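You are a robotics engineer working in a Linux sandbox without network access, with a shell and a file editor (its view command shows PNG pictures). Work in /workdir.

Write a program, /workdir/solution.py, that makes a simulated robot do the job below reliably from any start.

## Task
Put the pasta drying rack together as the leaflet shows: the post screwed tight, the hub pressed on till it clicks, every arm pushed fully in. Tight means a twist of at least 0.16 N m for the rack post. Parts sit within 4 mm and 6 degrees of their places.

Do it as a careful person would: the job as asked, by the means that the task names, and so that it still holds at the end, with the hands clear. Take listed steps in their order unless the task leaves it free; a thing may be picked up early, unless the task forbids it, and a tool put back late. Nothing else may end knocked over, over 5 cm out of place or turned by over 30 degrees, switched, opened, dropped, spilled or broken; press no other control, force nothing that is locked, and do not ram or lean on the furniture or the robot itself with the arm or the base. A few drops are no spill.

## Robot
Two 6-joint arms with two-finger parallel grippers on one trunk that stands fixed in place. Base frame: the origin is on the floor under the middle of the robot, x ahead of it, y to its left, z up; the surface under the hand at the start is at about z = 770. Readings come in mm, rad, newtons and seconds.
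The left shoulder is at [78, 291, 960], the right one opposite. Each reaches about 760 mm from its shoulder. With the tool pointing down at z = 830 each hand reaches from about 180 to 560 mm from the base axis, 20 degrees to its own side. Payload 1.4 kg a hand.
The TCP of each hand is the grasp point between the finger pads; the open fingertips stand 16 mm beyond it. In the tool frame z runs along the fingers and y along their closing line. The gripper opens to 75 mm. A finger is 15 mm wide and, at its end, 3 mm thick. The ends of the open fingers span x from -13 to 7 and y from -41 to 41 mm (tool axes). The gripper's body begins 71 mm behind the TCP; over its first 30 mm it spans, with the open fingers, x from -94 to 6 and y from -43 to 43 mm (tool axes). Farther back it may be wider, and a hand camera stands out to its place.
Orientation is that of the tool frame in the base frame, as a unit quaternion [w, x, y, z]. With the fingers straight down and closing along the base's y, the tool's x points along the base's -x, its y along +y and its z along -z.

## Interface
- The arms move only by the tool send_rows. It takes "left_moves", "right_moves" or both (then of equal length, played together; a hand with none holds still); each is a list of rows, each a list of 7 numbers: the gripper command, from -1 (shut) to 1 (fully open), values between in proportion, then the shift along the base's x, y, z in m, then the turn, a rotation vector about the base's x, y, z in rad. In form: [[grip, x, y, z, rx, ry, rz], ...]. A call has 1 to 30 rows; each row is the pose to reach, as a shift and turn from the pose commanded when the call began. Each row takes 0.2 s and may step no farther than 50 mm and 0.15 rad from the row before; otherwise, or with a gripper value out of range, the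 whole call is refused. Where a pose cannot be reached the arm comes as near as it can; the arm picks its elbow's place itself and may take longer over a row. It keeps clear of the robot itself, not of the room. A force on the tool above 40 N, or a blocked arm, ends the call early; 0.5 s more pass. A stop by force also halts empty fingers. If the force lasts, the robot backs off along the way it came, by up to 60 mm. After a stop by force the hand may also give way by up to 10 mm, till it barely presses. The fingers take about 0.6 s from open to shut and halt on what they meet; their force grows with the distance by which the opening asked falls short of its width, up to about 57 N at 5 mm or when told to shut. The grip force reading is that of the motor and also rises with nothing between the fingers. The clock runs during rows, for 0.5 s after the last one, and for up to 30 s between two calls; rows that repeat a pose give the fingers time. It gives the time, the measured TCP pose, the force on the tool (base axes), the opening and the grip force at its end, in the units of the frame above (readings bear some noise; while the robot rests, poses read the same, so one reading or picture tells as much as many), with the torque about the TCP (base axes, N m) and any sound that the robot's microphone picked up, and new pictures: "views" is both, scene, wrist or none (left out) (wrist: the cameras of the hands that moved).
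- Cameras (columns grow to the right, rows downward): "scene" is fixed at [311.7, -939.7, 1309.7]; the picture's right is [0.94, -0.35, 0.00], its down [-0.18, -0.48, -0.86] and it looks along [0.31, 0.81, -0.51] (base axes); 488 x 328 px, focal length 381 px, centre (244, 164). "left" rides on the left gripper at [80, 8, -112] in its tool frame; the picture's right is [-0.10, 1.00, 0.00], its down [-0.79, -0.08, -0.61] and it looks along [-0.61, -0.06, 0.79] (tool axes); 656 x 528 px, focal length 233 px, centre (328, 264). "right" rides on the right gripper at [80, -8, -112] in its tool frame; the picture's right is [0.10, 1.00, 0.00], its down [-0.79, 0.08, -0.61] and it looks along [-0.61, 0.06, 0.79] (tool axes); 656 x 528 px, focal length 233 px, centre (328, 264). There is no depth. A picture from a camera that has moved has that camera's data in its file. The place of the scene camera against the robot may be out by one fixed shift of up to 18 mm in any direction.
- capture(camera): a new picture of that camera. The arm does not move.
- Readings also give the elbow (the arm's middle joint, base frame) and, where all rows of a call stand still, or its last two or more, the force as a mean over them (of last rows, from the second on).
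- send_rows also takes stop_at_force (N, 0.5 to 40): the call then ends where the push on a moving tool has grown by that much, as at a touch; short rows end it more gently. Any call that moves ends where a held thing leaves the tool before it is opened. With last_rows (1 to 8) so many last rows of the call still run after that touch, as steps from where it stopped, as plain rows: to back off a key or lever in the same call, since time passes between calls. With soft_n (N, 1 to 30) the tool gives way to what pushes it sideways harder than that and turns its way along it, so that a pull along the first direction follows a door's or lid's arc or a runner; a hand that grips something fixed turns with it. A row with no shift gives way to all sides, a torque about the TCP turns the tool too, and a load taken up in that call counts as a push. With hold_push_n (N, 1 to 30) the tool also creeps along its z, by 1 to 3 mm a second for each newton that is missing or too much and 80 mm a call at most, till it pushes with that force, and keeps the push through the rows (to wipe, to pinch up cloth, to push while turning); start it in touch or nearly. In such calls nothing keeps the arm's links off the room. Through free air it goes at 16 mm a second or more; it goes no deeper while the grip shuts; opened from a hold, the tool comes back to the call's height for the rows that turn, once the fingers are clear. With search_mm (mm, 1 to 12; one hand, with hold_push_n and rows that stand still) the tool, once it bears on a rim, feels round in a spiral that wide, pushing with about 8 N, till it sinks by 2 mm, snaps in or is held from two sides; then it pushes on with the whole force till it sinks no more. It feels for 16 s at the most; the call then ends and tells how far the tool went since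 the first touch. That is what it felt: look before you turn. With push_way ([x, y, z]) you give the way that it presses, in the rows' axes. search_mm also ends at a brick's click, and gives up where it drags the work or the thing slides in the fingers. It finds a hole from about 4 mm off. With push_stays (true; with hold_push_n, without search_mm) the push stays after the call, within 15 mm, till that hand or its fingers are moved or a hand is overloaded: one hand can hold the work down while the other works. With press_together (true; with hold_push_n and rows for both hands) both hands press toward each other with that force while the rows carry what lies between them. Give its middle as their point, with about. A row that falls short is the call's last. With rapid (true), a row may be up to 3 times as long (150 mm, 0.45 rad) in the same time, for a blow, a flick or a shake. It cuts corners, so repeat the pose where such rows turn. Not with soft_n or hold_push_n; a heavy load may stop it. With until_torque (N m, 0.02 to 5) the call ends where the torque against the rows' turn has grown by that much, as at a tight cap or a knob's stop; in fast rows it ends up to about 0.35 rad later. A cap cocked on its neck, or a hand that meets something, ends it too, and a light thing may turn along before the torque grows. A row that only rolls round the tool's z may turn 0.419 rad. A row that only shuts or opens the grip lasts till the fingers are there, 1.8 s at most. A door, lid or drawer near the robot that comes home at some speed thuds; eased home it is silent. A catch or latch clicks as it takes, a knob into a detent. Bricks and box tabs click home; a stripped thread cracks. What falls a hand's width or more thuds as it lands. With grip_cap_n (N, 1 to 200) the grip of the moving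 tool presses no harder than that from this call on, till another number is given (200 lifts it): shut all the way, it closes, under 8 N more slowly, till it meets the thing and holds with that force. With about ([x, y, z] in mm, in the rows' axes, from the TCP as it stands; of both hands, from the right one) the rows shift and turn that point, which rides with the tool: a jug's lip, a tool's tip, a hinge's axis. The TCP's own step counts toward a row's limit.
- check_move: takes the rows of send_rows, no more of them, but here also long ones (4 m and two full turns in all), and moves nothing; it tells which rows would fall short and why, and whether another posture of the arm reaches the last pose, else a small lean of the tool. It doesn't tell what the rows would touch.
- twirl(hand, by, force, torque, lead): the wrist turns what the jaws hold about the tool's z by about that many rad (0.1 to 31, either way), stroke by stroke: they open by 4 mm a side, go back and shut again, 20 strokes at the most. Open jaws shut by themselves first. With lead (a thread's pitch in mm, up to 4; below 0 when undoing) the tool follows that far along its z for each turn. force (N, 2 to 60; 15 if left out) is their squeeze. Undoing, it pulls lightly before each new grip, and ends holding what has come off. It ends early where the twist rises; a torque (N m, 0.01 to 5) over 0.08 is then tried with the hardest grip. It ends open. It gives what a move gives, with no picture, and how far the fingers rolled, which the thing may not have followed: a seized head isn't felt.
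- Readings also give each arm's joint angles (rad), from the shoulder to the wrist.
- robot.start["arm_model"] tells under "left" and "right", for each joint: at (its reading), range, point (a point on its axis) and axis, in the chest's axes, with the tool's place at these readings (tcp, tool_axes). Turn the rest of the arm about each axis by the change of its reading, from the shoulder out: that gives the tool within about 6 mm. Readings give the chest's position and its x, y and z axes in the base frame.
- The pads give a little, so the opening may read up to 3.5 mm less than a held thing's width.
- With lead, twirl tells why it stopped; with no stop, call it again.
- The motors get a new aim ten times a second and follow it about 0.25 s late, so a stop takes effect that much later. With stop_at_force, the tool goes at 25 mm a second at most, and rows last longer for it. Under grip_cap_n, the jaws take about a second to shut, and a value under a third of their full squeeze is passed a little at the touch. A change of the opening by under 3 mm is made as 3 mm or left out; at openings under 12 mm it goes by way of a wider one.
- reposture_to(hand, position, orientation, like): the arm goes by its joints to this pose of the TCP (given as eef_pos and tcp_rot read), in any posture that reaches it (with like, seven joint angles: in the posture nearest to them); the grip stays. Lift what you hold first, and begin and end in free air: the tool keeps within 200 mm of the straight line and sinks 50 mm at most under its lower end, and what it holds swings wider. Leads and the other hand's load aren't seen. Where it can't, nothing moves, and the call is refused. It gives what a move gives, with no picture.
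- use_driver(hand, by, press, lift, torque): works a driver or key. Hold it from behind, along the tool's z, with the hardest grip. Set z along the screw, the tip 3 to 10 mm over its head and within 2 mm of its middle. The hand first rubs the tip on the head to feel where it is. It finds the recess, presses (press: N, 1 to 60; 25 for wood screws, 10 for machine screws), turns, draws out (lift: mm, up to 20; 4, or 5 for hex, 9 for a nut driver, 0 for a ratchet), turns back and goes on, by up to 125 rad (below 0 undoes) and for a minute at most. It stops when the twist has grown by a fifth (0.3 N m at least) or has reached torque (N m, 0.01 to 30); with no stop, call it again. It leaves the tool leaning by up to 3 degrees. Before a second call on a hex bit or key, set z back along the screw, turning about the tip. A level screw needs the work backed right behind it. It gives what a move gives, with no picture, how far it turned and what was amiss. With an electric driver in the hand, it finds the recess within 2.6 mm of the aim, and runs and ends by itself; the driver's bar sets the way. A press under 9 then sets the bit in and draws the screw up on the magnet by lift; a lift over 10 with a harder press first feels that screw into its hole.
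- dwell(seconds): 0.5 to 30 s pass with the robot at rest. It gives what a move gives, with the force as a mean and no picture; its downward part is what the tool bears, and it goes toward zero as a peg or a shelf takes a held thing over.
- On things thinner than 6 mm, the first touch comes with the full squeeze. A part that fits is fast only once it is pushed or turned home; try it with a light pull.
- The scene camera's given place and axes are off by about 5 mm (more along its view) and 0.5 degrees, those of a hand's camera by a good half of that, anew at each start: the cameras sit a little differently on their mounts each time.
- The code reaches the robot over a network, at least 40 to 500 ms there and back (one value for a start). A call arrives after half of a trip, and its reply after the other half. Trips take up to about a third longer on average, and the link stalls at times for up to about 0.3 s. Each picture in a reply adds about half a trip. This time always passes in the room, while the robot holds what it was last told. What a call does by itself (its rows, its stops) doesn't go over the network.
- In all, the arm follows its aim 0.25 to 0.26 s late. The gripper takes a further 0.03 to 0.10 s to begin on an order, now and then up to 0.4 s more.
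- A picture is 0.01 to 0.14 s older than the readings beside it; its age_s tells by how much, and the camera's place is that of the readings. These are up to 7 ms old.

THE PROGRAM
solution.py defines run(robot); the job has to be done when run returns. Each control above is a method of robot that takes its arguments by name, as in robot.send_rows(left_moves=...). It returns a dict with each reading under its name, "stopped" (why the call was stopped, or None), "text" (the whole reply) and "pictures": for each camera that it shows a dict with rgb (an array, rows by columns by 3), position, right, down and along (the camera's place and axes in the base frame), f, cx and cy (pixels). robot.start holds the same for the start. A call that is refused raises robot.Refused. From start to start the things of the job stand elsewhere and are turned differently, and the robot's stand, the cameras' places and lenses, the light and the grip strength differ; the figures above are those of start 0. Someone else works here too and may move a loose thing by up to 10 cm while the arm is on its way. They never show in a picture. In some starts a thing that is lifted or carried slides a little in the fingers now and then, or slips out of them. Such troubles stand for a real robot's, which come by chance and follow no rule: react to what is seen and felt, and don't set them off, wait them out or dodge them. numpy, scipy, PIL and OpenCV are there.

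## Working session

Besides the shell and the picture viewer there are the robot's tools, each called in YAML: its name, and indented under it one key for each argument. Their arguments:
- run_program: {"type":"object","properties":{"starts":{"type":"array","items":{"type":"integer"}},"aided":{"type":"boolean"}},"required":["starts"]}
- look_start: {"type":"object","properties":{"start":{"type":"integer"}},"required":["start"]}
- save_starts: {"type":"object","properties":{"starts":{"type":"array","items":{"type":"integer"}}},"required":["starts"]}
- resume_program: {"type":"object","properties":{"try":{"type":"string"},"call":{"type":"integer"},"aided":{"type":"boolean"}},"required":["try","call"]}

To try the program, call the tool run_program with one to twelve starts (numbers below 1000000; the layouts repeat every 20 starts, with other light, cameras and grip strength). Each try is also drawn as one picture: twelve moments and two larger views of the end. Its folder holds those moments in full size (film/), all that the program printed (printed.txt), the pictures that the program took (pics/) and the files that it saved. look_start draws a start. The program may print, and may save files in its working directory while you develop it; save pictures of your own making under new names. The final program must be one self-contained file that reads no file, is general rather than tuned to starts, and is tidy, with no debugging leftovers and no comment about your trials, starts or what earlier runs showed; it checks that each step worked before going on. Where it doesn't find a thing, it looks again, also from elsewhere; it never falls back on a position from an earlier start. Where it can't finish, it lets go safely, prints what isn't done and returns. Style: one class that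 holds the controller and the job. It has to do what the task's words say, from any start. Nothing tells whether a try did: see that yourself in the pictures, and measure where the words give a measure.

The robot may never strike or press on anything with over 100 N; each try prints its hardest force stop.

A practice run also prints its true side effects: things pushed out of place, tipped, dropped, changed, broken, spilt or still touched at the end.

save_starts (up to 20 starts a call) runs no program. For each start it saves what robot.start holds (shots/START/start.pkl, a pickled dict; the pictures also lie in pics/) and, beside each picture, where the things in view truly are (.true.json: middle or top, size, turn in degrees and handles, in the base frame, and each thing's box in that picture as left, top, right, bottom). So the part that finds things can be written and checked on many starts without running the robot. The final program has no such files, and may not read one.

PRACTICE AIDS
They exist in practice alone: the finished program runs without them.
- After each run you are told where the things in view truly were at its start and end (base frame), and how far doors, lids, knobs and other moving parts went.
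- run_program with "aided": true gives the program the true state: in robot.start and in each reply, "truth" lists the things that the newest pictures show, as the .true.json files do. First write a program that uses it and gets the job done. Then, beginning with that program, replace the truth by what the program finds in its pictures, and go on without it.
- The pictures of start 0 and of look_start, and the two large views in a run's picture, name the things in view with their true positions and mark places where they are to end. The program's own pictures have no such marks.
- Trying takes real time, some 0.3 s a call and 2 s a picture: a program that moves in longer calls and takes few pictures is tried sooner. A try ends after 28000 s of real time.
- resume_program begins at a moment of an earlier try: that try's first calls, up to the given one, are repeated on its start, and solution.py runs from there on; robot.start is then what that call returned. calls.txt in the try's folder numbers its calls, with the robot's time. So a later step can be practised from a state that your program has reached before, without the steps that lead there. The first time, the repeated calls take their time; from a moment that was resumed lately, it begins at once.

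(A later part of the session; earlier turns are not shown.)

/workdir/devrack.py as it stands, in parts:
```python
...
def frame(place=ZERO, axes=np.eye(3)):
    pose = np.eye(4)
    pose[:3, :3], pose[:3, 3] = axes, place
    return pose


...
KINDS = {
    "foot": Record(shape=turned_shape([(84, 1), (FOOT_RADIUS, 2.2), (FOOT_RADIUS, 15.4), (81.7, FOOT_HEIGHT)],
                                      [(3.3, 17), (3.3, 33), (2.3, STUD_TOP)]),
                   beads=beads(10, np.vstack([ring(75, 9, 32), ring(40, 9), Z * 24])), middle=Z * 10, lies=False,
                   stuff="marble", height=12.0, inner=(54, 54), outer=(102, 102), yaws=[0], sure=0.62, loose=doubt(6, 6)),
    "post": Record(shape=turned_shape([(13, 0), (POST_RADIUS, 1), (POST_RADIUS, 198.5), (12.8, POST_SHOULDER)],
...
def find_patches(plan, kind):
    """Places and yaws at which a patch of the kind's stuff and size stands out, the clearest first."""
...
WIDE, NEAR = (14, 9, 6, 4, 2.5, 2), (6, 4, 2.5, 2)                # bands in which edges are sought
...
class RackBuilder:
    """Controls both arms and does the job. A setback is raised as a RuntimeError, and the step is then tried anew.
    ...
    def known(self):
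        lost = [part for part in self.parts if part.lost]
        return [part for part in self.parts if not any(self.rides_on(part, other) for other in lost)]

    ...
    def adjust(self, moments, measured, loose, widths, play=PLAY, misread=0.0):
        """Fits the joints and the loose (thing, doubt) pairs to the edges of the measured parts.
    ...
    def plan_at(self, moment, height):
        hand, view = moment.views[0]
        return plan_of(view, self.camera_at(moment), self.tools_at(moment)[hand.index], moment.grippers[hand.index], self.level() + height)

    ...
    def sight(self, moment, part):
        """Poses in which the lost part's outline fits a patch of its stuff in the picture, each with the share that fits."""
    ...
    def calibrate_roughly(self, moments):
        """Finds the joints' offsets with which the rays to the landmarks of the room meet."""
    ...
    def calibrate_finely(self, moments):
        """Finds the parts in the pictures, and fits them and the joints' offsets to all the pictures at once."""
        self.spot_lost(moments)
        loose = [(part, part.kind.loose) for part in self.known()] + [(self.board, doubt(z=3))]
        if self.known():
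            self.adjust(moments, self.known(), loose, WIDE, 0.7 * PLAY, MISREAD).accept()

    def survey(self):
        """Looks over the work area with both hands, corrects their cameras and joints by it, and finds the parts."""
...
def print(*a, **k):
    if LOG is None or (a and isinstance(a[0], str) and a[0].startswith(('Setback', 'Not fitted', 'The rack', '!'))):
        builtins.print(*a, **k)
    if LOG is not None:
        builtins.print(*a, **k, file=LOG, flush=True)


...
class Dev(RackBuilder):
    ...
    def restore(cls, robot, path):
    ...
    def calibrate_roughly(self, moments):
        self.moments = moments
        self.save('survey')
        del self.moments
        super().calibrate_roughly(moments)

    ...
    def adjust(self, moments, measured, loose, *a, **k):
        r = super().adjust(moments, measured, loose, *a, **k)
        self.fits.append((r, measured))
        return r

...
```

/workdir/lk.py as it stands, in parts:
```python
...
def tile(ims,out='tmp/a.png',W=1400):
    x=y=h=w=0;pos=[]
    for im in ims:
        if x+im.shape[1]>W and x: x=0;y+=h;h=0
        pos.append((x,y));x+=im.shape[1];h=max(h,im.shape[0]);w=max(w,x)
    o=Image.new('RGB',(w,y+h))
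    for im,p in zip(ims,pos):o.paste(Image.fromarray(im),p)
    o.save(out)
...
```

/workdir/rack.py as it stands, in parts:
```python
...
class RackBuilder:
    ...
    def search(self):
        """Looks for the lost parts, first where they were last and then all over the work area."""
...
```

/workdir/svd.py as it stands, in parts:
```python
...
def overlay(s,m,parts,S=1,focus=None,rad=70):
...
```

```bash
cd /workdir && cat > tmp/sv1.py <<'E'
import sys,glob
sys.path.insert(0,'/workdir')
from devrack import *
from svd import overlay, put_truth
from lk import tile
s=Dev.restore(None,glob.glob(f'runs/{sys.argv[1]}*/survey.snap')[0]); s.save=lambda n:0; ms=s.moments
for p in s.parts: p.lost=True; p.local=None
RackBuilder.calibrate_roughly(s,ms)
for _ in range(2): s.calibrate_finely(ms)
if s.foot.lost: s.foot.local=frame(np.array([638,-140,0.])); s.foot.lost=False
for m in ms:
    r=s.adjust([m],s.known(),[],NEAR)
    print(' '.join(f'{a:.0f}/{b:.0f}' for a,b in zip(r.matched,r.shown)))
tile([overlay(s,m,s.known())[:400] for m in ms])
E
python3 tmp/sv1.py 034_start29
```

```text
102/107 2/2 144/177 82/82 81/83 80/81 82/85 0/0 0/0 0/0 0/0
73/74 34/35 133/150 91/91 82/82 82/82 74/74 17/29 20/30 23/31 28/30
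48/54 65/100 146/161 80/80 75/76 89/89 74/75 7/9 34/38 6/7 32/38
46/103 113/119 136/170 5/5 22/26 0/0 36/40 88/90 87/93 90/98 88/95
127/136 0/0 117/140 52/54 52/56 41/49 52/58 0/0 0/0 0/0 0/0
107/113 87/91 136/166 64/81 45/79 23/63 44/54 0/0 0/0 0/0 0/0
```

View /workdir/tmp/a.png

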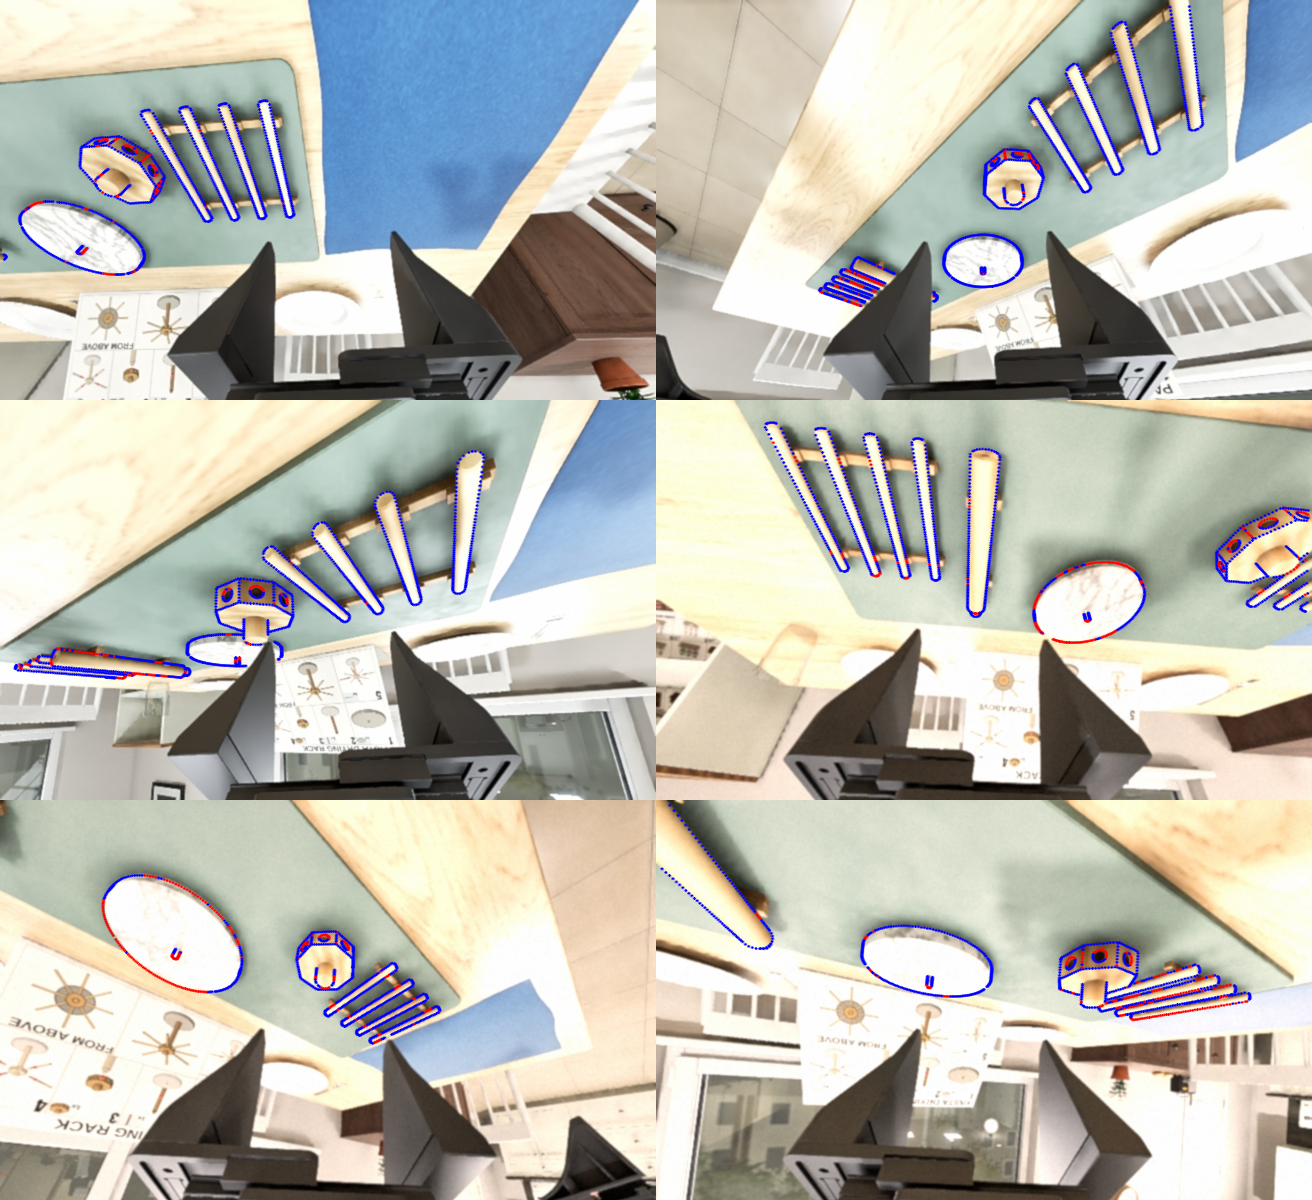

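```bash
cd /workdir && cat > tmp/sv2.py <<'E'
import sys,glob
sys.path.insert(0,'/workdir')
from devrack import *
from svd import overlay, put_truth
from lk import tile
ims=[]
for run in sys.argv[1:]:
  s=Dev.restore(None,glob.glob(f'runs/{run}*/survey.snap')[0]); s.save=lambda n:0; ms=s.moments
  for p in s.parts: p.lost=True; p.local=None
  RackBuilder.calibrate_roughly(s,ms)
  s.calibrate_finely(ms)
  for k,m in enumerate(ms):
    plan=s.plan_at(m,12.)
    if not plan: continue
    pa=find_patches(plan,KINDS['foot'])
    print(run,k,[(round(float(a),2),b[:2]) for a,b,c in pa[:4]],[(round(float(a),2),b[:2,3].round()) for a,b in s.sight(m,s.foot)[:4]])
    if k in (3,4): ims.append((np.dstack([plan['wood'],plan['board'],plan['marble']])*plan['known'][...,None]*255).astype(np.uint8))
tile(ims)
E
python3 tmp/sv2.py 034_start29 034_start32 034_start36
```

```text
034_start29 0 [(0.43, array([744, 383]))] [(0.19, array([768, 381]))]
034_start29 1 [(0.64, array([636, -139])), (0.42, array([717, 155])), (0.4, array([336, -19]))] [(0.45, array([649, -152])), (0.24, array([733, 163])), (0.19, array([323, -14]))]
034_start29 2 [] []
034_start29 3 [(0.58, array([633, -136]))] [(0.5, array([648, -134]))]
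034_start29 4 [] []
034_start29 5 [] []
034_start32 0 [(0.43, array([747, 392]))] [(0.22, array([769, 388]))]
034_start32 1 [(0.69, array([633, -139]))] [(0.48, array([643, -145]))]
034_start32 2 [] []
034_start32 3 [(0.67, array([639, -139]))] [(0.52, array([644, -137]))]
034_start32 4 [(0.89, array([636, -142]))] [(0.56, array([655, -138]))]
034_start32 5 [] []
034_start36 0 [(0.49, array([756, 389]))] [(0.21, array([772, 386]))]
034_start36 1 [(0.65, array([639, -139]))] [(0.5, array([651, -149]))]
034_start36 2 [] []
034_start36 3 [(0.81, array([642, -136]))] [(0.66, array([656, -133]))]
034_start36 4 [(0.9, array([645, -142]))] [(0.8, array([662, -137]))]
034_start36 5 [] []
```

View /workdir/tmp/a.png

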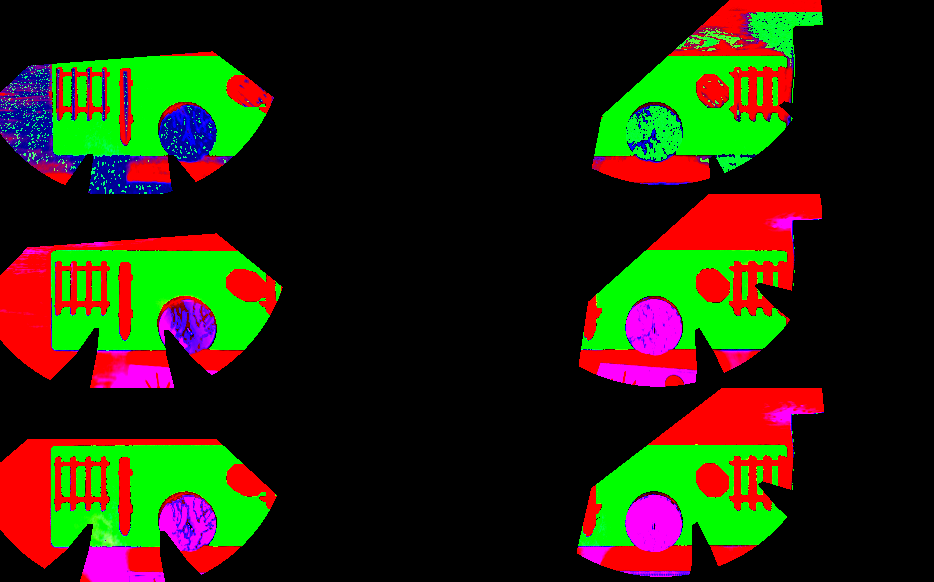

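```bash
cd /workdir && sed -n '/call 4[6-9][0-9]/,$p' runs/034_start40/log.txt | cut -c1-260 | head -90; python3 lk.py 034_start40 60 495 568 597 626
```

```text
    ['fit_arm:1442', 'push_arm:1453'] call 495
Setback: the arm 7 is not fully in.
== push_arm_again call 500 t 1078.9 rack [480.61 -68.49 780.11]
  [503] look l x1  foot:0.77 e26/26 [2 -0.9 0 0 0 -0.2] slack [0.7] 
  [506] look l x1  foot:0.79 e3/5 [0.8 0.3 0 0 0 0.2] slack [0.7] 
  [507] land l [0.3 2.1 -4.1]
  [508] land l [0.5 -1.4 0.7]
  [513] look r x1  arm 7:0.85 e8/10 [-0.3 2.1 -0.2 -0.1 -0.1 0] AT [-0.2 2.8 -19.4] tilt [2.7 1.2] slack [0.1] 
  [514] land r [0.9 -0.6 -3.4]
  [515] look r x1  arm 7:0.82 e8/10 [0 0.1 -0.6 0.2 0 0] AT [-0.2 3.1 -19.9] tilt [2.6 1] slack [0.1] 
  [516] land r [-0.6 0 -1]
  [521] push 10:22.4 10:22.3 10:22.3 11:22.4
  [525] look lr x25  arm 7:0.88 e10/16 [3.4 -3.1 -3.6 0.2 2.3 0] AT [-0.2 0.8 -24.1] tilt [2.8 -0.4] foot:0.86 e115/116 [-2 0.4 0 0 0 0.1] slack [0.9, 0.5] 
== fit_arm call 525 t 1125.0 rack [480.88 -67.67 780.11]
  [529] look l x1  foot:0.73 e0/2 [0.5 -0.6 0 0 0 0.1] slack [0.4] 
  [532] stroke l -11->-71 got -73 twist -0.25 shift [7 12] moved [4 7] at [485 -60]
  [533] look l x1  foot:0.81 e3/3 [1.5 0.6 0 0 0 6.9] slack [0.7] 
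  [536] look l x1  foot:0.70 e0/0 [0.6 -1.1 0 0 0 -0.4] slack [0.8] 
  [537] land l [-1.3 -0.1 -4.1]
  [538] land l [0.5 -0.2 1]
  [541] stroke l -15->-48 got -50 twist -0.35 shift [2 8] moved [0 1] at [487 -59]
  [542] look l x14  foot:0.61 e0/3 [-1.5 1.5 0 0 0 5.1] slack [0.6] 
  [545] look r x1  arm 8:0.87 e12/15 [-0.4 0.7 1.2 -0.5 0 0] slack [0.1] 
  [546] land r [-0.1 0.6 -1.3]
  [547] look r x1  arm 8:0.84 e12/15 [0 -0.1 -0.3 0.1 0 0] slack [0.1] 
  [548] land r [-1.2 1.9 -2.2]
  [551] look r x1  arm 8:0.75 e11/12 [-0.7 -0.7 -0.5 0.7 0.1 0] slack [0.0] 
  [553] look lr x1  arm 8:0.89 e17/17 [1.1 -0.3 -0.2 -0.2 -0.7 0] AT [6.3 -4.6 26.2] tilt [-1.5 -1] foot:0.74 e98/107 [0.5 -3.3 0 0 0 1.4] slack [0.3, 0.2] 
  [554] land r [-0.7 -1 -7]
  [555] land r [1.2 0.3 2.1]
  [556] look lr x1  arm 8:0.91 e20/20 [-0.4 -0.1 1.1 -0.1 -0.1 0] AT [-2.6 0.6 5.5] tilt [0 -0.4] foot:0.77 e114/121 [0.6 0.1 0 0 0 0.3] slack [0.4, 0.4] 
  [557] land r [-2.9 -0.9 -0.8]
  [560] push 3:0.0 6:1.7 8.5:5.4
  [564] push 10:12.0 10:19.6 10:20.7 11:21.1
  [568] look lr x1  arm 8:0.89 e13/18 [3.5 0.1 0.2 0.1 1.7 0] AT [0 -0.1 -19] tilt [2.1 0.2] foot:0.78 e114/119 [-0.5 -1.9 0 0 0 -0.1] slack [0.4, 0.3] 
    ['fit_arm:1442', 'push_arm:1453'] call 568
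Setback: the arm 8 is not fully in.
== push_arm_again call 572 t 1224.1 rack [486.49 -62.25 780.11]
  [575] look l x1  foot:0.71 e3/16 [0.9 0.1 0 0 0 -0.2] slack [0.3] 
  [578] look l x1  foot:0.71 e5/5 [-1 1.3 0 0 0 -1.8] slack [0.6] 
  [579] land l [-0.8 0.3 -5.6]
  [580] land l [0.5 -0.4 2.5]
  [585] look r x25  arm 8:0.76 e6/9 [0 4 -0.2 -2 -0.2 0] AT [0.3 1.1 -19.2] tilt [1.9 2.2] slack [0.1] 
  [586] land r [1.5 0.9 -4]
  [587] look r x1  arm 8:0.86 e10/10 [0 0 -0.3 -0.1 0 0] AT [0.3 0.9 -19.4] tilt [1.9 2.3] slack [0.1] 
  [588] land r [-0.8 -1.4 0.1]
  [593] push 10:21.6 10:21.7 10:21.7 11:21.6
  [597] look lr x26  arm 8:0.91 e12/18 [2.5 -4.2 0.8 2.1 1.8 0] AT [0.1 -0.1 -18.9] tilt [2.1 -1.8] foot:0.79 e112/117 [-0.1 -1.6 0 0 0 2] slack [0.4, 0.3] 
    ['push_arm_again:1462', 'push_arm:1453'] call 597
Setback: the arm 8 is not fully in.
== push_arm_again call 601 t 1283.5 rack [486.26 -62.43 780.11]
  [604] look l x1  foot:0.71 e3/15 [0.2 -0.5 0 0 0 -0.3] slack [0.2] 
  [607] look l x14  foot:0.70 e6/6 [0 2.1 0 0 0 -1.7] slack [0.6] 
  [608] land l [-0.5 0.7 -3.9]
  [609] land l [-0.4 -0.2 0.4]
  [614] look r x127  arm 8:0.77 e6/9 [-0.1 6 0.4 -1.7 -1.1 0] AT [1.5 3.6 -18.4] tilt [0.9 -0.2] slack [0.0] 
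  [615] land r [1.1 0.1 -2.8]
  [616] look r x1  arm 8:0.88 e10/10 [0.1 -0.3 -0.2 -0.3 0.1 0] AT [1.5 2.9 -18.6] tilt [1 0.2] slack [0.2] 
  [617] land r [-0.8 0.4 -1.8]
  [622] push 10:20.3 10:20.4 10:20.4 11:20.5
  [626] look lr x26  arm 8:0.87 e11/18 [2.6 -4.1 1.8 1.4 2.1 0] AT [0.5 1.4 -16.6] tilt [2.4 -1.6] foot:0.75 e111/117 [-2.7 -0.8 0 0 0 1.1] slack [0.4, 0.4] 
    ['push_arm_again:1462', 'push_arm:1453'] call 626
Setback: the arm 8 is not fully in.
== push_arm_again call 630 t 1345.9 rack [483.67 -61.54 780.11]
  [633] look l x1  foot:0.70 e12/17 [2.1 -0.9 0 0 0 0.6] slack [0.3] 
  [636] look l x1  foot:0.71 e7/7 [0.5 1.2 0 0 0 -1.7] slack [0.6] 
  [637] land l [0.4 1 -3.4]
  [638] land l [-0.8 0 -0.3]
  [643] look r x25  arm 8:0.83 e6/9 [-0.3 2.2 -3.1 -0.9 0 0] AT [0.1 2.5 -19.7] tilt [2.4 -0.7] slack [0.1] 
  [644] land r [0.9 0.5 -3.9]
  [645] look r x1  arm 8:0.82 e8/10 [0 -0.1 -0.3 0 0 0] AT [0.1 2.4 -20.1] tilt [2.4 -0.7] slack [0.1] 
  [646] land r [-0.1 0.2 0.9]
  [651] push 10:21.9 10:21.9 10:21.9 11:22.0
  [655] look lr x26  arm 8:0.87 e10/18 [2.9 -4 3.5 1.6 1.6 0] AT [0.4 1 -16.5] tilt [2.3 -2.2] foot:0.77 e102/111 [-1.4 -1.1 0 0 0 1.4] slack [0.3, 0.2] 
    ['push_arm_again:1462', 'push_arm:1453'] call 655
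Setback: the arm 8 is not fully in.
== push_arm_again call 660 t 1406.8 rack [484.8 -62.34 780.11]
  [663] look l x1  foot:0.71 e4/16 [1.2 -0.2 0 0 0 0.5] slack [0.2] 
  [666] look l x1  foot:0.71 e4/4 [0.1 1.1 0 0 0 -1.9] slack [0.6] 
  [667] land l [-0.6 -0.7 -4.9]
  [668] land l [-0.3 1.2 -0.4]
  [673] look r x1  arm 8:0.82 e8/9 [-0.1 1.6 -2.8 -1.5 0.1 0] AT [0.1 0.7 -19.3] tilt [2.4 -0.7] slack [0.1] 
  [674] land r [0.9 -0.1 -4.3]
  [675] land r [-1.2 0.7 0.5]
  [676] look r x1  arm 8:0.84 e8/10 [0 0.1 -0.6 0.1 0 0] AT [0.1 0.9 -19.8] tilt [2.3 -0.8] slack [0.1] 
  [677] land r [0.6 -0.7 0.7]
  [682] push 10:21.7 10:21.8 10:21.8 11:21.9
  [686] look lr x25  arm 8:0.86 e8/18 [3 -2.2 1.8 1.3 2 0] AT [0.4 1.1 -18.1] tilt [2.4 -1.9] foot:0.77 e111/122 [-1.6 -0.7 0 0 0 1.2] slack [0.5, 0.4] 
    ['push_arm_again:1462', 'push_arm:1453'] call 686
Setback: the arm 8 is not fully in.
  [495] look lr x25  arm 7:0.83 e9/19 [3.6 0.2 1.9 -0.7 2.1 0] AT [0 0.8 -19.1] tilt [2.8 1.1] foot:0.85 e97/97 [-2.3 2.3 0 0 0 -0.7] slack [1.0, 0.6] 
  [568] look lr x1  arm 8:0.89 e13/18 [3.5 0.1 0.2 0.1 1.7 0] AT [0 -0.1 -19] tilt [2.1 0.2] foot:0.78 e114/119 [-0.5 -1.9 0 0 0 -0.1] slack [0.4, 0.3] 
  [597] look lr x26  arm 8:0.91 e12/18 [2.5 -4.2 0.8 2.1 1.8 0] AT [0.1 -0.1 -18.9] tilt [2.1 -1.8] foot:0.79 e112/117 [-0.1 -1.6 0 0 0 2] slack [0.4, 0.3] 
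  [626] look lr x26  arm 8:0.87 e11/18 [2.6 -4.1 1.8 1.4 2.1 0] AT [0.5 1.4 -16.6] tilt [2.4 -1.6] foot:0.75 e111/117 [-2.7 -0.8 0 0 0 1.1] slack [0.4, 0.4] 
```

View /workdir/tmp/a.png

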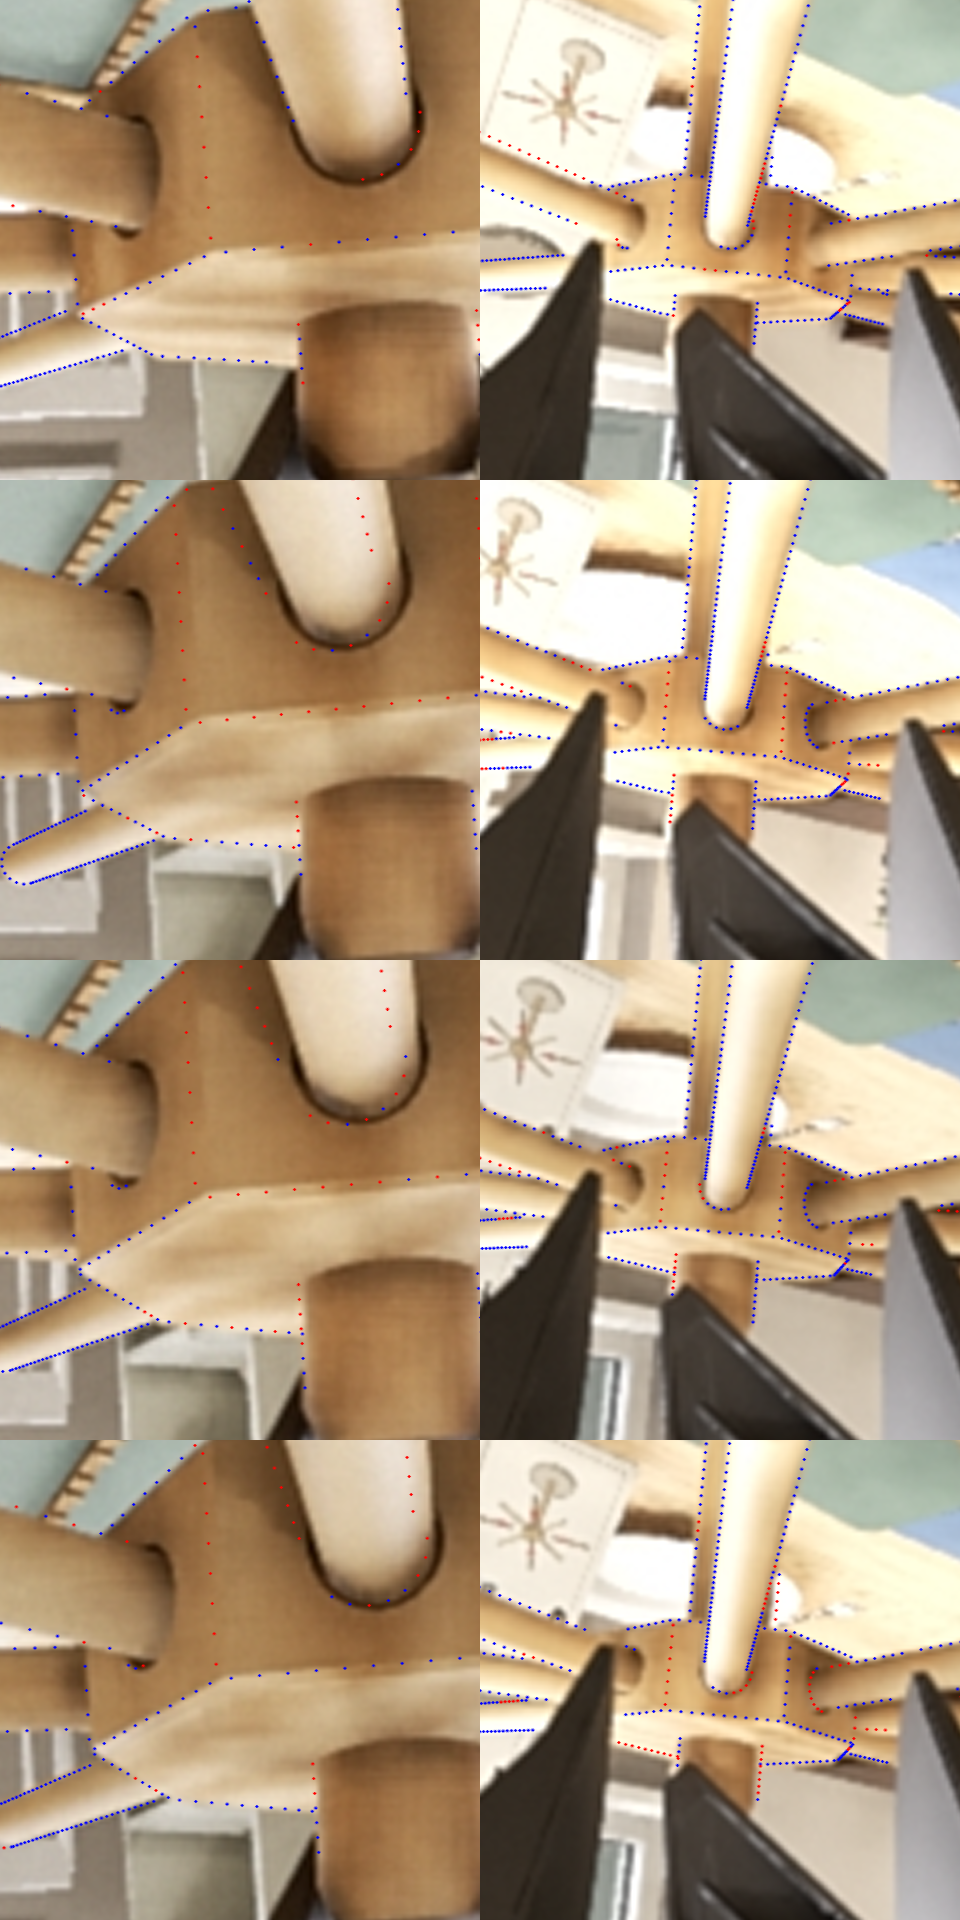

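```bash
cd /workdir && cat > tmp/dep.py <<'E'
import re,glob,numpy as np
rows=[]
for f in sorted(glob.glob('runs/03[2-9]*/log.txt')+glob.glob('runs/03[0-3]*/printed.txt')):
    L=open(f).read().split('\n')
    for i,l in enumerate(L):
        m=re.search(r'push 10:.* \d+:([\d.]+)$',l)
        if m:
            n=next((x for x in L[i+1:i+4] if 'look lr' in x),'')
            a=re.search(r'e(\d+)/(\d+).*AT \[(\S+) (\S+) (\S+)\] tilt \[(\S+) (\S+)\]',n)
            if a: rows.append([float(m.group(1)),len(l.split(':'))-1]+[float(x) for x in a.groups()])
r=np.array(rows); print(len(r))
for k,n in enumerate('push n em es x y z tx ty'.split()): print(n,np.percentile(r[:,k],[0,1,5,25,50,75,95,99,100]).round(1))
print(r[np.argsort(-r[:,6])][:14])
E
python3 tmp/dep.py; grep -n -A14 "stand_post call" runs/034_start31/log.txt | cut -c1-230 | head -70
```

```text
156
push [20.5 21.3 21.9 22.6 23.2 23.5 24.  24.8 25.2]
n [ 4.  4.  4.  4.  4.  4.  7.  9. 10.]
em [ 6.   7.   8.  11.8 16.  17.  18.  19.  19. ]
es [ 9.  9.  9. 16. 18. 18. 19. 19. 19.]
x [-1.2 -1.  -0.9 -0.7 -0.6 -0.4 -0.2  0.6  0.7]
y [-1.8 -1.3 -0.9 -0.5 -0.2  0.1  0.6  1.6  2.1]
z [-24.1 -22.  -21.5 -20.8 -20.5 -20.2 -19.4 -17.2 -16.5]
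tx [2.1 2.2 2.3 2.4 2.5 2.5 2.6 2.7 2.8]
ty [-2.2 -1.8 -0.5 -0.2  0.1  0.4  0.6  0.7  1.1]
[[ 22.    4.   10.   18.    0.4   1.  -16.5   2.3  -2.2]
 [ 20.5   4.   11.   18.    0.5   1.4 -16.6   2.4  -1.6]
 [ 22.6   4.   10.   19.    0.7   1.8 -17.7   2.7  -1.5]
 [ 21.9   4.    8.   18.    0.4   1.1 -18.1   2.4  -1.9]
 [ 21.6   4.   12.   18.    0.1  -0.1 -18.9   2.1  -1.8]
 [ 21.7   4.    9.   19.    0.7   2.1 -19.    2.6  -1.4]
 [ 21.1   4.   13.   18.    0.   -0.1 -19.    2.1   0.2]
 [ 23.2   4.    9.   19.    0.    0.8 -19.1   2.8   1.1]
 [ 21.4   5.   14.   16.   -0.8  -0.3 -19.5   2.3   0.5]
 [ 22.2   4.   14.   18.   -0.3   0.5 -19.5   2.3   0.3]
 [ 22.3   4.   17.   18.   -0.8   0.6 -19.5   2.5   0.5]
 [ 21.9   4.   16.   19.   -1.   -0.5 -19.5   2.2   0.3]
 [ 21.7   4.   15.   18.   -0.3   0.1 -19.7   2.5   0.3]
 [ 22.5   4.   18.   18.   -0.4   0.2 -19.7   2.4   0.2]]
4:== stand_post call 16 t 36.7 rack [639.59 -140.14 780.35]
5-  [19] look r x1  post:0.94 e29/31 [-0.5 -1 1.4 0 0.4 0] slack [0.1] 
6-  [20] land r [-0.8 -0.5 -2.4]
7-  [21] look r x1  post:0.94 e11/11 [0 0.1 0.3 0 0 0] slack [0.1] 
8-  [22] land r [-0.7 0.3 0]
9-  [25] look r x1  post:0.90 e11/11 [0 0.1 -0.2 0.1 -0.4 0] slack [0.0] 
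10-  [28] look lr x1  post:0.86 e19/19 [0.6 0 0 0 0.4 0] AT [-0.9 -3.5 28.8] tilt [1.1 -0.2] foot:0.86 e114/116 [-1.3 0.6 0 0 0 0] slack [0.1, 0.1] 
11-  [29] land r [0.6 -0.2 -2]
12-  [30] land r [0.6 -1.1 0.6]
13-  [31] look lr x1  post:0.75 e18/20 [-0.1 0 0 0.1 -0.7 0] AT [0.2 -1.5 6.4] tilt [-0.8 0] foot:0.85 e158/172 [0.4 0.3 0 0 0 0] slack [0.1, 0.3] 
14-  [32] land r [-1 -0.2 0.6]
15-  [36] push 1:1.6 2:2.1 3:2.9 4:3.7
16-  [40] push 3:3.1 5:4.0 7:5.4 9:6.8
17-  [42] look lr x1  post:0.73 e19/20 [-0.2 0 0 0.2 -0.8 0] AT [-0.6 0.3 -1.8] tilt [-0.8 0.4] foot:0.88 e179/187 [0.8 -0.1 0 0 0 0] slack [0.1, 0.4] 
18-    ['stand_post:1313'] call 42
--
20:== stand_post call 44 t 112.9 rack [639.1 -139.37 780.35]
21-  [47] look lr x1  post:0.83 e20/20 [0 0 0 -0.3 1.4 0] AT [-1.7 -2.3 28] tilt [1.9 0.3] foot:0.85 e126/131 [-1 -0.2 0 0 0 0] slack [0.2, 0.2] 
22-  [48] land r [0.2 -1.2 -2.7]
23-  [49] land r [-0.2 0.6 0.5]
24-  [50] look lr x1  post:0.78 e15/21 [0 0 0 0 -0.1 0] AT [0.4 1.1 6.6] tilt [-0.3 -0.2] foot:0.79 e160/184 [0.1 0 0 0 0 0] slack [0.2, 0.3] 
25-  [51] land r [-0.4 0.3 -0.1]
26-  [54] push 1:2.4 2:2.9 3:3.6
27-  [58] push 3:3.6 5:4.9 7:6.4 9:8.0
28-  [60] look lr x1  post:0.76 e20/21 [0.2 0 0 0.1 -0.2 0] AT [0.3 0.7 -3] tilt [0 0.4] foot:0.87 e187/200 [-0.4 -0.3 0 0 0 0] slack [0.3, 0.6] 
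29-    ['stand_post:1313'] call 60
30-Setback: the post has not gone onto the stud.
31:== stand_post call 66 t 167.1 rack [638.22 -140.4 780.35]
32-  [68] look r x1  post:0.93 e28/30 [-0.5 1 -1.3 -0.1 0.2 0] slack [0.1] 
33-  [69] land r [-0.6 -1.3 -3.6]
34-  [70] look r x1  post:0.94 e11/11 [0 0.2 -0.2 0 0 0] slack [0.1] 
35-  [71] land r [2.5 0.7 4.7]
36-  [72] land r [-1.8 0.3 -2.1]
37-  [75] look r x1  post:0.89 e11/11 [-0.3 0 0 0.1 -0.3 0] AT [-263.1 -61.8 20.1] tilt [49.6 -28.7] slack [0.0] 
38-  [78] look lr x1  post:0.85 e20/20 [0.7 0.1 0 -0.1 0.5 0] AT [-2.5 -3.5 28.2] tilt [1.2 -0.1] foot:0.87 e131/134 [0.3 0.4 0 0 0 0] slack [0.3, 0.3] 
39-  [79] land r [0 -1.9 -2]
40-  [80] land r [-0.4 0.8 -1.9]
41-  [81] look lr x1  post:0.80 e21/21 [0.1 0 0 0 -0.1 0] AT [-0.2 2.8 4.7] tilt [0.3 -0.6] foot:0.78 e169/196 [0.1 0 0 0 0 0] slack [0.2, 0.3] 
42-  [82] land r [-0.9 -0.8 0.5]
43-  [86] push 1:1.6 2:2.2 3:2.7 4:3.3
44-  [89] land r [-0.2 0.3 0.7]
45-  [90] look lr x1  post:0.79 e20/21 [0.2 0 0 0 -0.1 0] AT [0 1.5 5.6] tilt [0 -0.1] foot:0.83 e171/193 [0.2 0 0 0 0 0] slack [0.3, 0.4] 
```

```bash
cd /workdir && cat > tmp/dep2.py <<'E'
import re,glob,sys
for f in sorted(glob.glob('runs/03[2-9]*/log.txt')+glob.glob('runs/03[0-3]*/printed.txt')):
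    L=open(f).read().split('\n'); on=False; out=''
    for l in L:
        if l.startswith('=='): on=sys.argv[1] in l
        if on and '] push' in l: out+=' |'+l.split('push')[1]
        if on and 'look lr' in l:
            a=re.search(r'AT \[(\S+) (\S+) (\S+)\] tilt \[(\S+) (\S+)\]',l)
            if a and float(a.group(3))<10: out+=' <%s %s %s t%s %s>'%a.groups()
    if out: print(f[5:16],out)
E
python3 tmp/dep2.py stand_post; sed -n '45,52p' runs/034_start31/log.txt | cut -c1-200
```

```text
031_start1/  | 1:2.7 2:3.9 | 3:4.6 5:10.9
031_start17  | 1:1.9 2:2.4 3:2.9 4:3.2 | 1:2.1 2:3.3 | 3:3.9 5:4.5 7:12.0
031_start3/  | 1:1.0 2:1.5 3:1.9 4:2.5 | 1:0.9 2:1.4 3:1.8 4:2.3 | 1:2.4 2:2.9 3:3.4 | 3:3.4 5:4.2 7:12.1
032_start1/  <-0.1 -0.1 5.7 t-0.1 -0.4> | 1:3.2 2:4.3 | 3:4.9 5:11.0 <0.8 -2.4 -10.1 t0.1 0.2>
032_start17  <-1.4 -0.3 5.4 t0.5 0.2> | 1:1.8 2:2.8 3:3.1 4:3.8 | 3:3.5 5:11.1 <0.5 -0.2 -9.7 t-0.6 0.1>
032_start22  <-0.5 -1.2 3.9 t0.4 0> | 1:1.8 2:2.3 3:3.0 4:4.5 | 3:4.1 5:5.5 7:12.9 <-0.1 0.1 -9.9 t0.1 0.1>
032_start3/  <-2.2 -3.4 4.3 t0.7 0> | 1:1.5 2:2.1 3:2.9 4:4.1 | 3:3.6 5:4.5 7:12.3 <0.2 0.4 -10.2 t0.4 0>
033_start1/  <-0.5 0.3 5.4 t-0.2 -0.2> | 1:1.5 2:2.1 3:2.3 4:2.7 <1 1.1 3.8 t-0.1 0.1> | 1:1.9 2:2.4 3:2.8 4:3.7 | 3:3.4 5:4.3 7:12.3 <1.1 -3.1 -10.6 t-0.2 0.5>
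033_start17  <-0.2 -0.8 6.8 t0.1 0.1> | 1:1.6 2:2.1 3:2.6 4:3.0 <-0.9 0.7 6 t0.1 0.1> | 1:2.7 2:3.1 3:3.4 4:4.1 | 3:3.6 5:9.6 <0.1 0.2 -8.3 t-0.2 0.2>
033_start22  | 1:-41.1 2:-40.7 3:-40.0 4:-39.0
033_start24  <-0.5 -1.4 5.6 t-0.1 0> | 1:2.0 2:3.7 | 3:4.3 5:10.7 <-0.1 0.1 -9.9 t0.3 -0.1>
033_start25  <-0.6 0.7 7.7 t0 -0.5> | 1:1.2 2:1.8 3:2.2 4:2.6 <-1.6 1.7 7.4 t0.5 0> | 1:1.4 2:3.3 3:4.5 | 3:6.6 5:11.0 <1 -0.5 -9.8 t-0.9 -0.4>
033_start26  <0.4 1.4 5.3 t0.3 -0.6> | 1:2.3 2:2.8 3:3.5 | 3:3.6 5:4.7 7:5.8 9:13.5 <0.4 -0.3 -9.9 t-1 0>
033_start27  <0.3 0.4 5.4 t-0.7 0.1> | 1:0.8 2:3.2 3:5.1 | 3:7.0 5:12.4 <0.2 0 -9.8 t-0.3 0.1>
033_start28  <0.6 0.3 6.6 t-0.3 0.4> | 1:1.3 2:2.8 3:3.4 4:4.2 | 3:3.6 5:4.6 7:5.8 9:13.9 <0 -0.3 -9.9 t-0.4 0>
034_start30  <1.3 -1.3 6.7 t-0.2 0.2> | 1:0.6 2:2.0 3:2.6 4:3.2 <-0.2 -0.2 5.2 t0.1 0> | 1:1.0 2:2.4 3:3.5 | 3:3.6 5:4.6 7:6.0 9:14.1 <0.5 -0.1 -9.9 t-0.8 -0.4>
034_start31  <0.2 -1.5 6.4 t-0.8 0> | 1:1.6 2:2.1 3:2.9 4:3.7 | 3:3.1 5:4.0 7:5.4 9:6.8 <-0.6 0.3 -1.8 t-0.8 0.4> <0.4 1.1 6.6 t-0.3 -0.2> | 1:2.4 2:2.9 3:3.6 | 3:3.6 5:4.9 7:6.4 9:8.0 <0.3 0.7 -3 t0 0.4> <-0.2 2.8 4.7 t0.3 -0.6> | 1:1.6 2:2.2 3:2.7 4:3.3 <0 1.5 5.6 t0 -0.1> | 1:2.2 2:3.4 3:4.1 | 3:4.2 5:5.3 7:12.9 <-0.3 0.1 -9.9 t0.2 0>
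034_start32  <-0.4 -3.1 4.1 t0.4 0.4> | 1:1.0 2:1.5 3:2.2 4:2.8 <-0.3 -0.4 -9.7 t0.6 -0.1> <-0.1 -0.1 -6.8 t-0.5 0.4> | 1:0.5 2:0.9 3:1.4 4:1.8 <3.6 1.4 7.9 t-0.7 0> | 1:0.5 2:1.2 3:1.9 4:2.4 <-0.5 -0.4 4 t0 0> | 1:1.8 2:2.2 3:3.0 4:3.9 | 3:3.4 5:10.5 <-0.6 0.2 -9.3 t0 0>
034_start33  <-1.6 -2.9 7.3 t-0.2 0.1> | 1:2.7 2:3.5 3:4.1 | 3:4.2 5:11.1 <0.1 0.5 -10 t0.1 -0.4>
034_start34  <0 -0.3 5.8 t0 0.1> | 1:1.3 2:2.6 3:3.1 4:3.6 | 3:3.3 5:4.5 7:5.6 9:13.4 <-0.2 -0.3 -9.9 t-0.1 0>
034_start35  <0 0.3 7.3 t-0.1 -0.2> | 1:2.9 2:4.2 | 3:5.3 5:13.3 <-0.3 -0.2 -10.2 t-0.1 0.1>
034_start36  <0.1 0 5.5 t0.2 -0.3> | 1:3.3 2:3.7 | 3:4.4 5:11.1 <0.6 0.2 -9.8 t-0.8 0>
034_start37  <0.3 -1.7 5.7 t0.1 -0.2> | 1:0.7 2:3.0 3:3.5 4:3.9 | 3:3.5 5:4.2 7:5.1 <0.6 0 -9.9 t-0.4 -0.3>
034_start38  <0.9 -2.6 5 t0.2 -0.2> | 1:1.4 2:2.2 3:2.6 4:3.4 <0.5 0 5.1 t0.1 0.1> | 1:1.4 2:1.9 3:2.5 4:2.9 <0.8 0.3 5 t-0.2 -0.2> | 1:1.5 2:1.9 3:2.4 4:2.8 <0.5 1.2 4.2 t-0.1 -0.2> | 1:0.2 2:2.6 3:3.4 4:3.7 | 3:3.2 5:4.1 7:5.5 9:13.1 <0.4 -0.2 -9.7 t-0.8 0>
034_start39  <1 -3 6.2 t0.1 0.5> | 1:2.4 2:3.1 3:3.5 4:3.8 | 3:3.7 5:4.3 7:8.9 <-0.6 0.1 -6.4 t-0.4 0.1>
034_start40  <-0.7 -3.3 6.5 t0.4 0.5> | 1:1.9 2:2.1 3:2.8 4:3.2 <0 1 5.2 t0.2 -0.3> | 1:2.2 2:2.6 3:3.0 4:3.4 <-0.5 0.3 3.1 t0.3 -0.2> | 1:2.5 2:2.9 3:3.4 4:4.1 | 3:4.1 5:11.1 <0.6 -0.1 -9.8 t-1 0.1>
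  [90] look lr x1  post:0.79 e20/21 [0.2 0 0 0 -0.1 0] AT [0 1.5 5.6] tilt [0 -0.1] foot:0.83 e171/193 [0.2 0 0 0 0 0] slack [0.3, 0.4] 
  [91] land r [0.3 0.1 0]
  [94] push 1:2.2 2:3.4 3:4.1
  [97] push 3:4.2 5:5.3 7:12.9
  [99] look lr x1  post:0.87 e20/21 [0.3 0.1 -0.1 0 -0.8 0] AT [-0.3 0.1 -9.9] tilt [0.2 0] foot:0.92 e199/205 [-0.3 -0.1 0 0 0 0] slack [0.3, 0.6] 
== screw_post call 100 t 238.4 rack [638.25 -139.94 780.35]
  [104] look r x1  foot:0.92 e97/103 [-0.2 -2.3 0 0 0 0] slack [0.5] 
  [107] stroke r 80->-45 got -44 twist 0.66 shift [-10 -1] moved [0 0] at [639 -142]
```

```bash
cd /workdir && python3 tmp/dep2.py seat_hub | cut -c1-330; python3 - <<'E'
import re,glob,collections
c=collections.Counter(); ex=[]
for f in sorted(glob.glob('/workdir/runs/03[3-9]*/log.txt')+glob.glob('/workdir/runs/033*/printed.txt')):
    for l in open(f):
        if '] push 3:' in l and ' 6:' in l:
            v=[float(x.split(':')[1]) for x in l.split('push')[1].split()]
            c[(len(v),v[-1]>3.5)]+=1
            if len(v)==4: ex.append(v)
print(c); print(ex[:40])
E
```

```text
031_start1/  | 1.5:6.8 | 6:13.1 8:14.2 10:14.7 12:14.9 14:15.4 16:16.1 18:16.6 20:18.9 22:19.4 24:20.9
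032_start3/  <0.8 -2.2 3.7 t0.2 0.1> | 1.5:1.2 3:2.5 5:6.2 | 6:13.8 8:15.2 10:15.7 12:16.0 14:16.6 16:17.3 18:17.8 20:19.8 22:20.7 24:22.1 <0 0 -14 t0 0>
033_start1/  <3.1 -0.2 3.7 t0.1 -0.1> | 1.5:7.2 | 6:13.9 8:14.5 10:15.0 12:15.5 14:15.9 16:16.5 18:17.3 20:17.7 22:20.0 24:21.6 26:24.7 <0 0 -13.7 t0 0>
033_start17  <0.8 1 5.3 t0.3 0.3> | 1.5:3.1 3:6.9 | 6:13.9 8:14.4 10:14.7 12:15.0 14:15.4 16:15.9 18:16.5 20:17.7 22:19.1 24:20.7 <0 0 -13.9 t0 0>
033_start24  <-0.4 -1 4 t-0.4 -0.3> | 1.5:5.4 | 6:14.2 8:14.9 10:15.2 12:15.9 14:16.4 16:16.8 18:17.6 20:17.9 22:19.6 24:21.8 26:22.9 <0 0 -14 t0 0>
033_start25  <-1 0.7 5.7 t0 -0.1> | 1.5:1.9 3:4.1 | 6:9.8 8:14.1 10:14.4 12:14.7 14:15.0 16:15.7 18:16.4 20:18.4 22:18.8 24:20.1 <0 0 -14.4 t0 0>
033_start26  <0.6 1.3 3.6 t0 -0.3> | 1.5:1.9 3:2.3 5:2.8 <0 1.5 5.7 t0.3 0> | 1.5:2.7 3:3.2 5:3.7 | 6:3.8 8:4.3 10:15.8 12:16.9 14:17.4 16:18.2 18:18.7 20:19.4 22:20.0 24:22.3 26:23.8 <0 0 -14.4 t0 0>
033_start27  <0.1 -1 5.1 t0.1 -0.4> | 1.5:5.0 | 6:14.8 8:16.0 10:16.5 12:17.1 14:17.9 16:18.6 18:19.5 20:20.5 22:21.8 24:23.5 26:26.4 <0 0 -14.3 t0 0>
033_start28  <-1.1 0.2 5 t-0.2 0.1> | 1.5:2.4 3:5.6 | 6:13.8 8:15.1 10:15.6 12:16.2 14:16.6 16:17.5 18:18.2 20:20.6 22:21.2 24:21.8 26:24.8 <0 0 -14 t0 0>
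034_start30  <-0.3 -1.3 4 t-0.1 0.2> | 1.5:5.7 | 6:13.9 8:15.3 10:15.8 12:16.4 14:16.8 16:18.0 18:18.5 20:19.1 22:20.5 24:22.0 26:24.2 <0 0 -14 t0 0>
034_start31  <-2.5 0.5 4.4 t-0.2 -0.2> | 1.5:3.4 3:5.3 | 6:10.3 8:15.5 10:16.7 12:17.2 14:18.2 16:18.8 18:19.4 20:20.7 22:22.7 24:23.3 26:25.7 <0 0 -14.6 t0 0>
034_start32  <1 -0.2 4.4 t-0.2 0> | 1.5:5.2 | 6:13.6 8:14.7 10:15.5 12:16.1 14:16.6 16:17.5 18:18.0 20:18.8 22:20.3 24:21.8 26:23.8 <0 0 -13.9 t0 0>
034_start33  <0.6 1.4 3.7 t0.6 -1.7> | 1.5:7.3 | 6:14.5 8:15.4 10:16.1 12:16.5 14:17.3 16:17.8 18:18.8 20:19.4 22:20.3 24:23.4 <0 0 -13.9 t0 0>
034_start34  <0 -0.2 5.1 t-0.3 -0.3> | 1.5:4.2 | 6:11.1 8:15.4 10:15.9 12:16.4 14:17.1 16:17.7 18:18.6 20:20.7 22:20.4 24:22.8 <0 0 -13.9 t0 0>
034_start35  <0 -1.8 3.6 t0.1 -0.3> | 1.5:2.8 3:3.2 5:8.4 | 6:14.2 8:16.2 10:16.9 12:17.4 14:18.4 16:19.1 18:19.9 20:20.6 22:22.9 24:23.8 26:24.8 28:26.6 <0 0 -14.7 t0 0>
034_start36  <-2.5 0.6 3.7 t-0.3 -0.1> | 1.5:5.2 | 6:13.9 8:14.9 10:15.3 12:15.5 14:16.0 16:16.7 18:17.2 20:19.7 22:20.1 24:20.8 26:24.9 <0 0 -13.7 t0 0>
034_start37  <-0.2 -0.2 5.1 t0.1 -0.1> | 1.5:5.9 | 6:13.7 8:14.8 10:15.2 12:15.0 14:15.4 16:16.0 18:16.7 20:18.4 22:19.3 24:20.8 <0 0 -13.8 t0 0>
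034_start38  <0 1.3 4.7 t-0.2 -0.1> | 1.5:5.8 | 6:14.5 8:15.4 10:15.9 12:16.3 14:16.9 16:17.3 18:17.8 20:18.5 22:20.6 24:21.1 26:25.4 <0 0 -14.4 t0 0>
034_start39  <0.8 0.7 5.5 t-0.1 0.1> | 1.5:8.3 | 6:13.7 8:14.1 10:14.5 12:14.8 14:15.3 16:15.8 18:16.7 20:18.8 22:18.6 24:20.6 <0 0 -13.8 t0 0>
034_start40  <-1.6 0.6 5 t0 -0.2> | 1.5:2.1 3:4.9 | 6:12.9 8:14.7 10:15.0 12:15.5 14:16.0 16:16.7 18:17.4 20:19.0 22:20.2 24:21.3 <0 0 -13.9 t0 0>
Counter({(2, True): 76, (3, True): 38, (4, True): 10, (3, False): 3, (2, False): 2, (4, False): 1})
[[2.3, 2.7, 3.3, 3.7], [1.2, 1.8, 2.3, 11.7], [0.4, 0.8, 1.4, 1.6], [1.8, 2.1, 2.6, 8.8], [2.5, 3.0, 3.5, 11.1], [2.0, 2.5, 3.2, 7.6], [2.2, 2.8, 3.2, 9.9], [1.9, 2.6, 3.0, 9.9], [2.5, 2.9, 3.4, 3.7], [2.4, 2.9, 3.4, 3.8], [2.3, 2.9, 3.2, 3.8]]
```

```bash
cd /workdir && sed -n '8,24p' runs/034_start37/log.txt | cut -c1-250; grep -n -B1 -A1 "block" runs/034_start37/calls.txt | cut -c1-400 | head; ls runs/034_start37 | grep -v snap; grep -h "^!" runs/03[34]*/printed.txt | cut -c1-200
```

```text
  [22] land r [-2.2 0.1 -6.4]
  [23] land r [-2.1 -0.4 -5.1]
  [24] land r [-1 -0.8 -3.6]
  [27] look r x1  post:0.89 e11/11 [-0.6 1.4 0.3 0 -0.5 0] slack [0.0] 
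  [30] look lr x1  post:0.93 e19/19 [0.6 0 0.1 0 0 0] AT [-1.3 0 26] tilt [0.4 0.2] foot:0.89 e113/113 [0.1 -0.6 0 0 0 0] slack [0.3, 0.1] 
  [31] land r [-0.6 -0.9 -3.1]
  [32] land r [-0.4 -0.3 0.4]
  [33] look lr x1  post:0.91 e19/19 [0.1 0 0 0 0 0] AT [0.3 -1.7 5.7] tilt [0.1 -0.2] foot:0.84 e137/151 [-0.3 0.2 0 0 0 0] slack [0.3, 0.3] 
  [34] land r [0.5 0.1 2.1]
  [38] push 1:0.7 2:3.0 3:3.5 4:3.9
!  [42] t=98.2 send_rows stopped in row 2 (right hand): the arm was blocked ['stopped in row 2 (right hand): the arm was blocked; the commanded pose is now the measur
  [43] push 3:3.5 5:4.2 7:5.1
  [45] look lr x1  post:0.89 e19/19 [0.1 0.1 -0.1 -0.1 -1 0] AT [0.6 0 -9.9] tilt [-0.4 -0.3] foot:0.85 e165/184 [0 0.2 0 0 0 0] slack [0.3, 0.2] 
== screw_post call 46 t 102.3 rack [638.88 -139.61 780.12]
  [50] look r x1  foot:0.87 e82/101 [0.8 -0.7 0 0 0 0] slack [0.2] 
  [53] stroke r 75->-40 got -38 twist 0.65 shift [-10 -2] moved [0 0] at [640 -140]
  [56] look r x1  foot:0.91 e88/95 [-2.4 -2.3 0 0 0 0] slack [0.3] 
calls.txt
film
film.png
log.txt
pics
printed.txt
solution.py
!  [42] t=98.2 send_rows stopped in row 2 (right hand): the arm was blocked ['stopped in row 2 (right hand): the arm was blocked; the commanded pose is now the measur
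```

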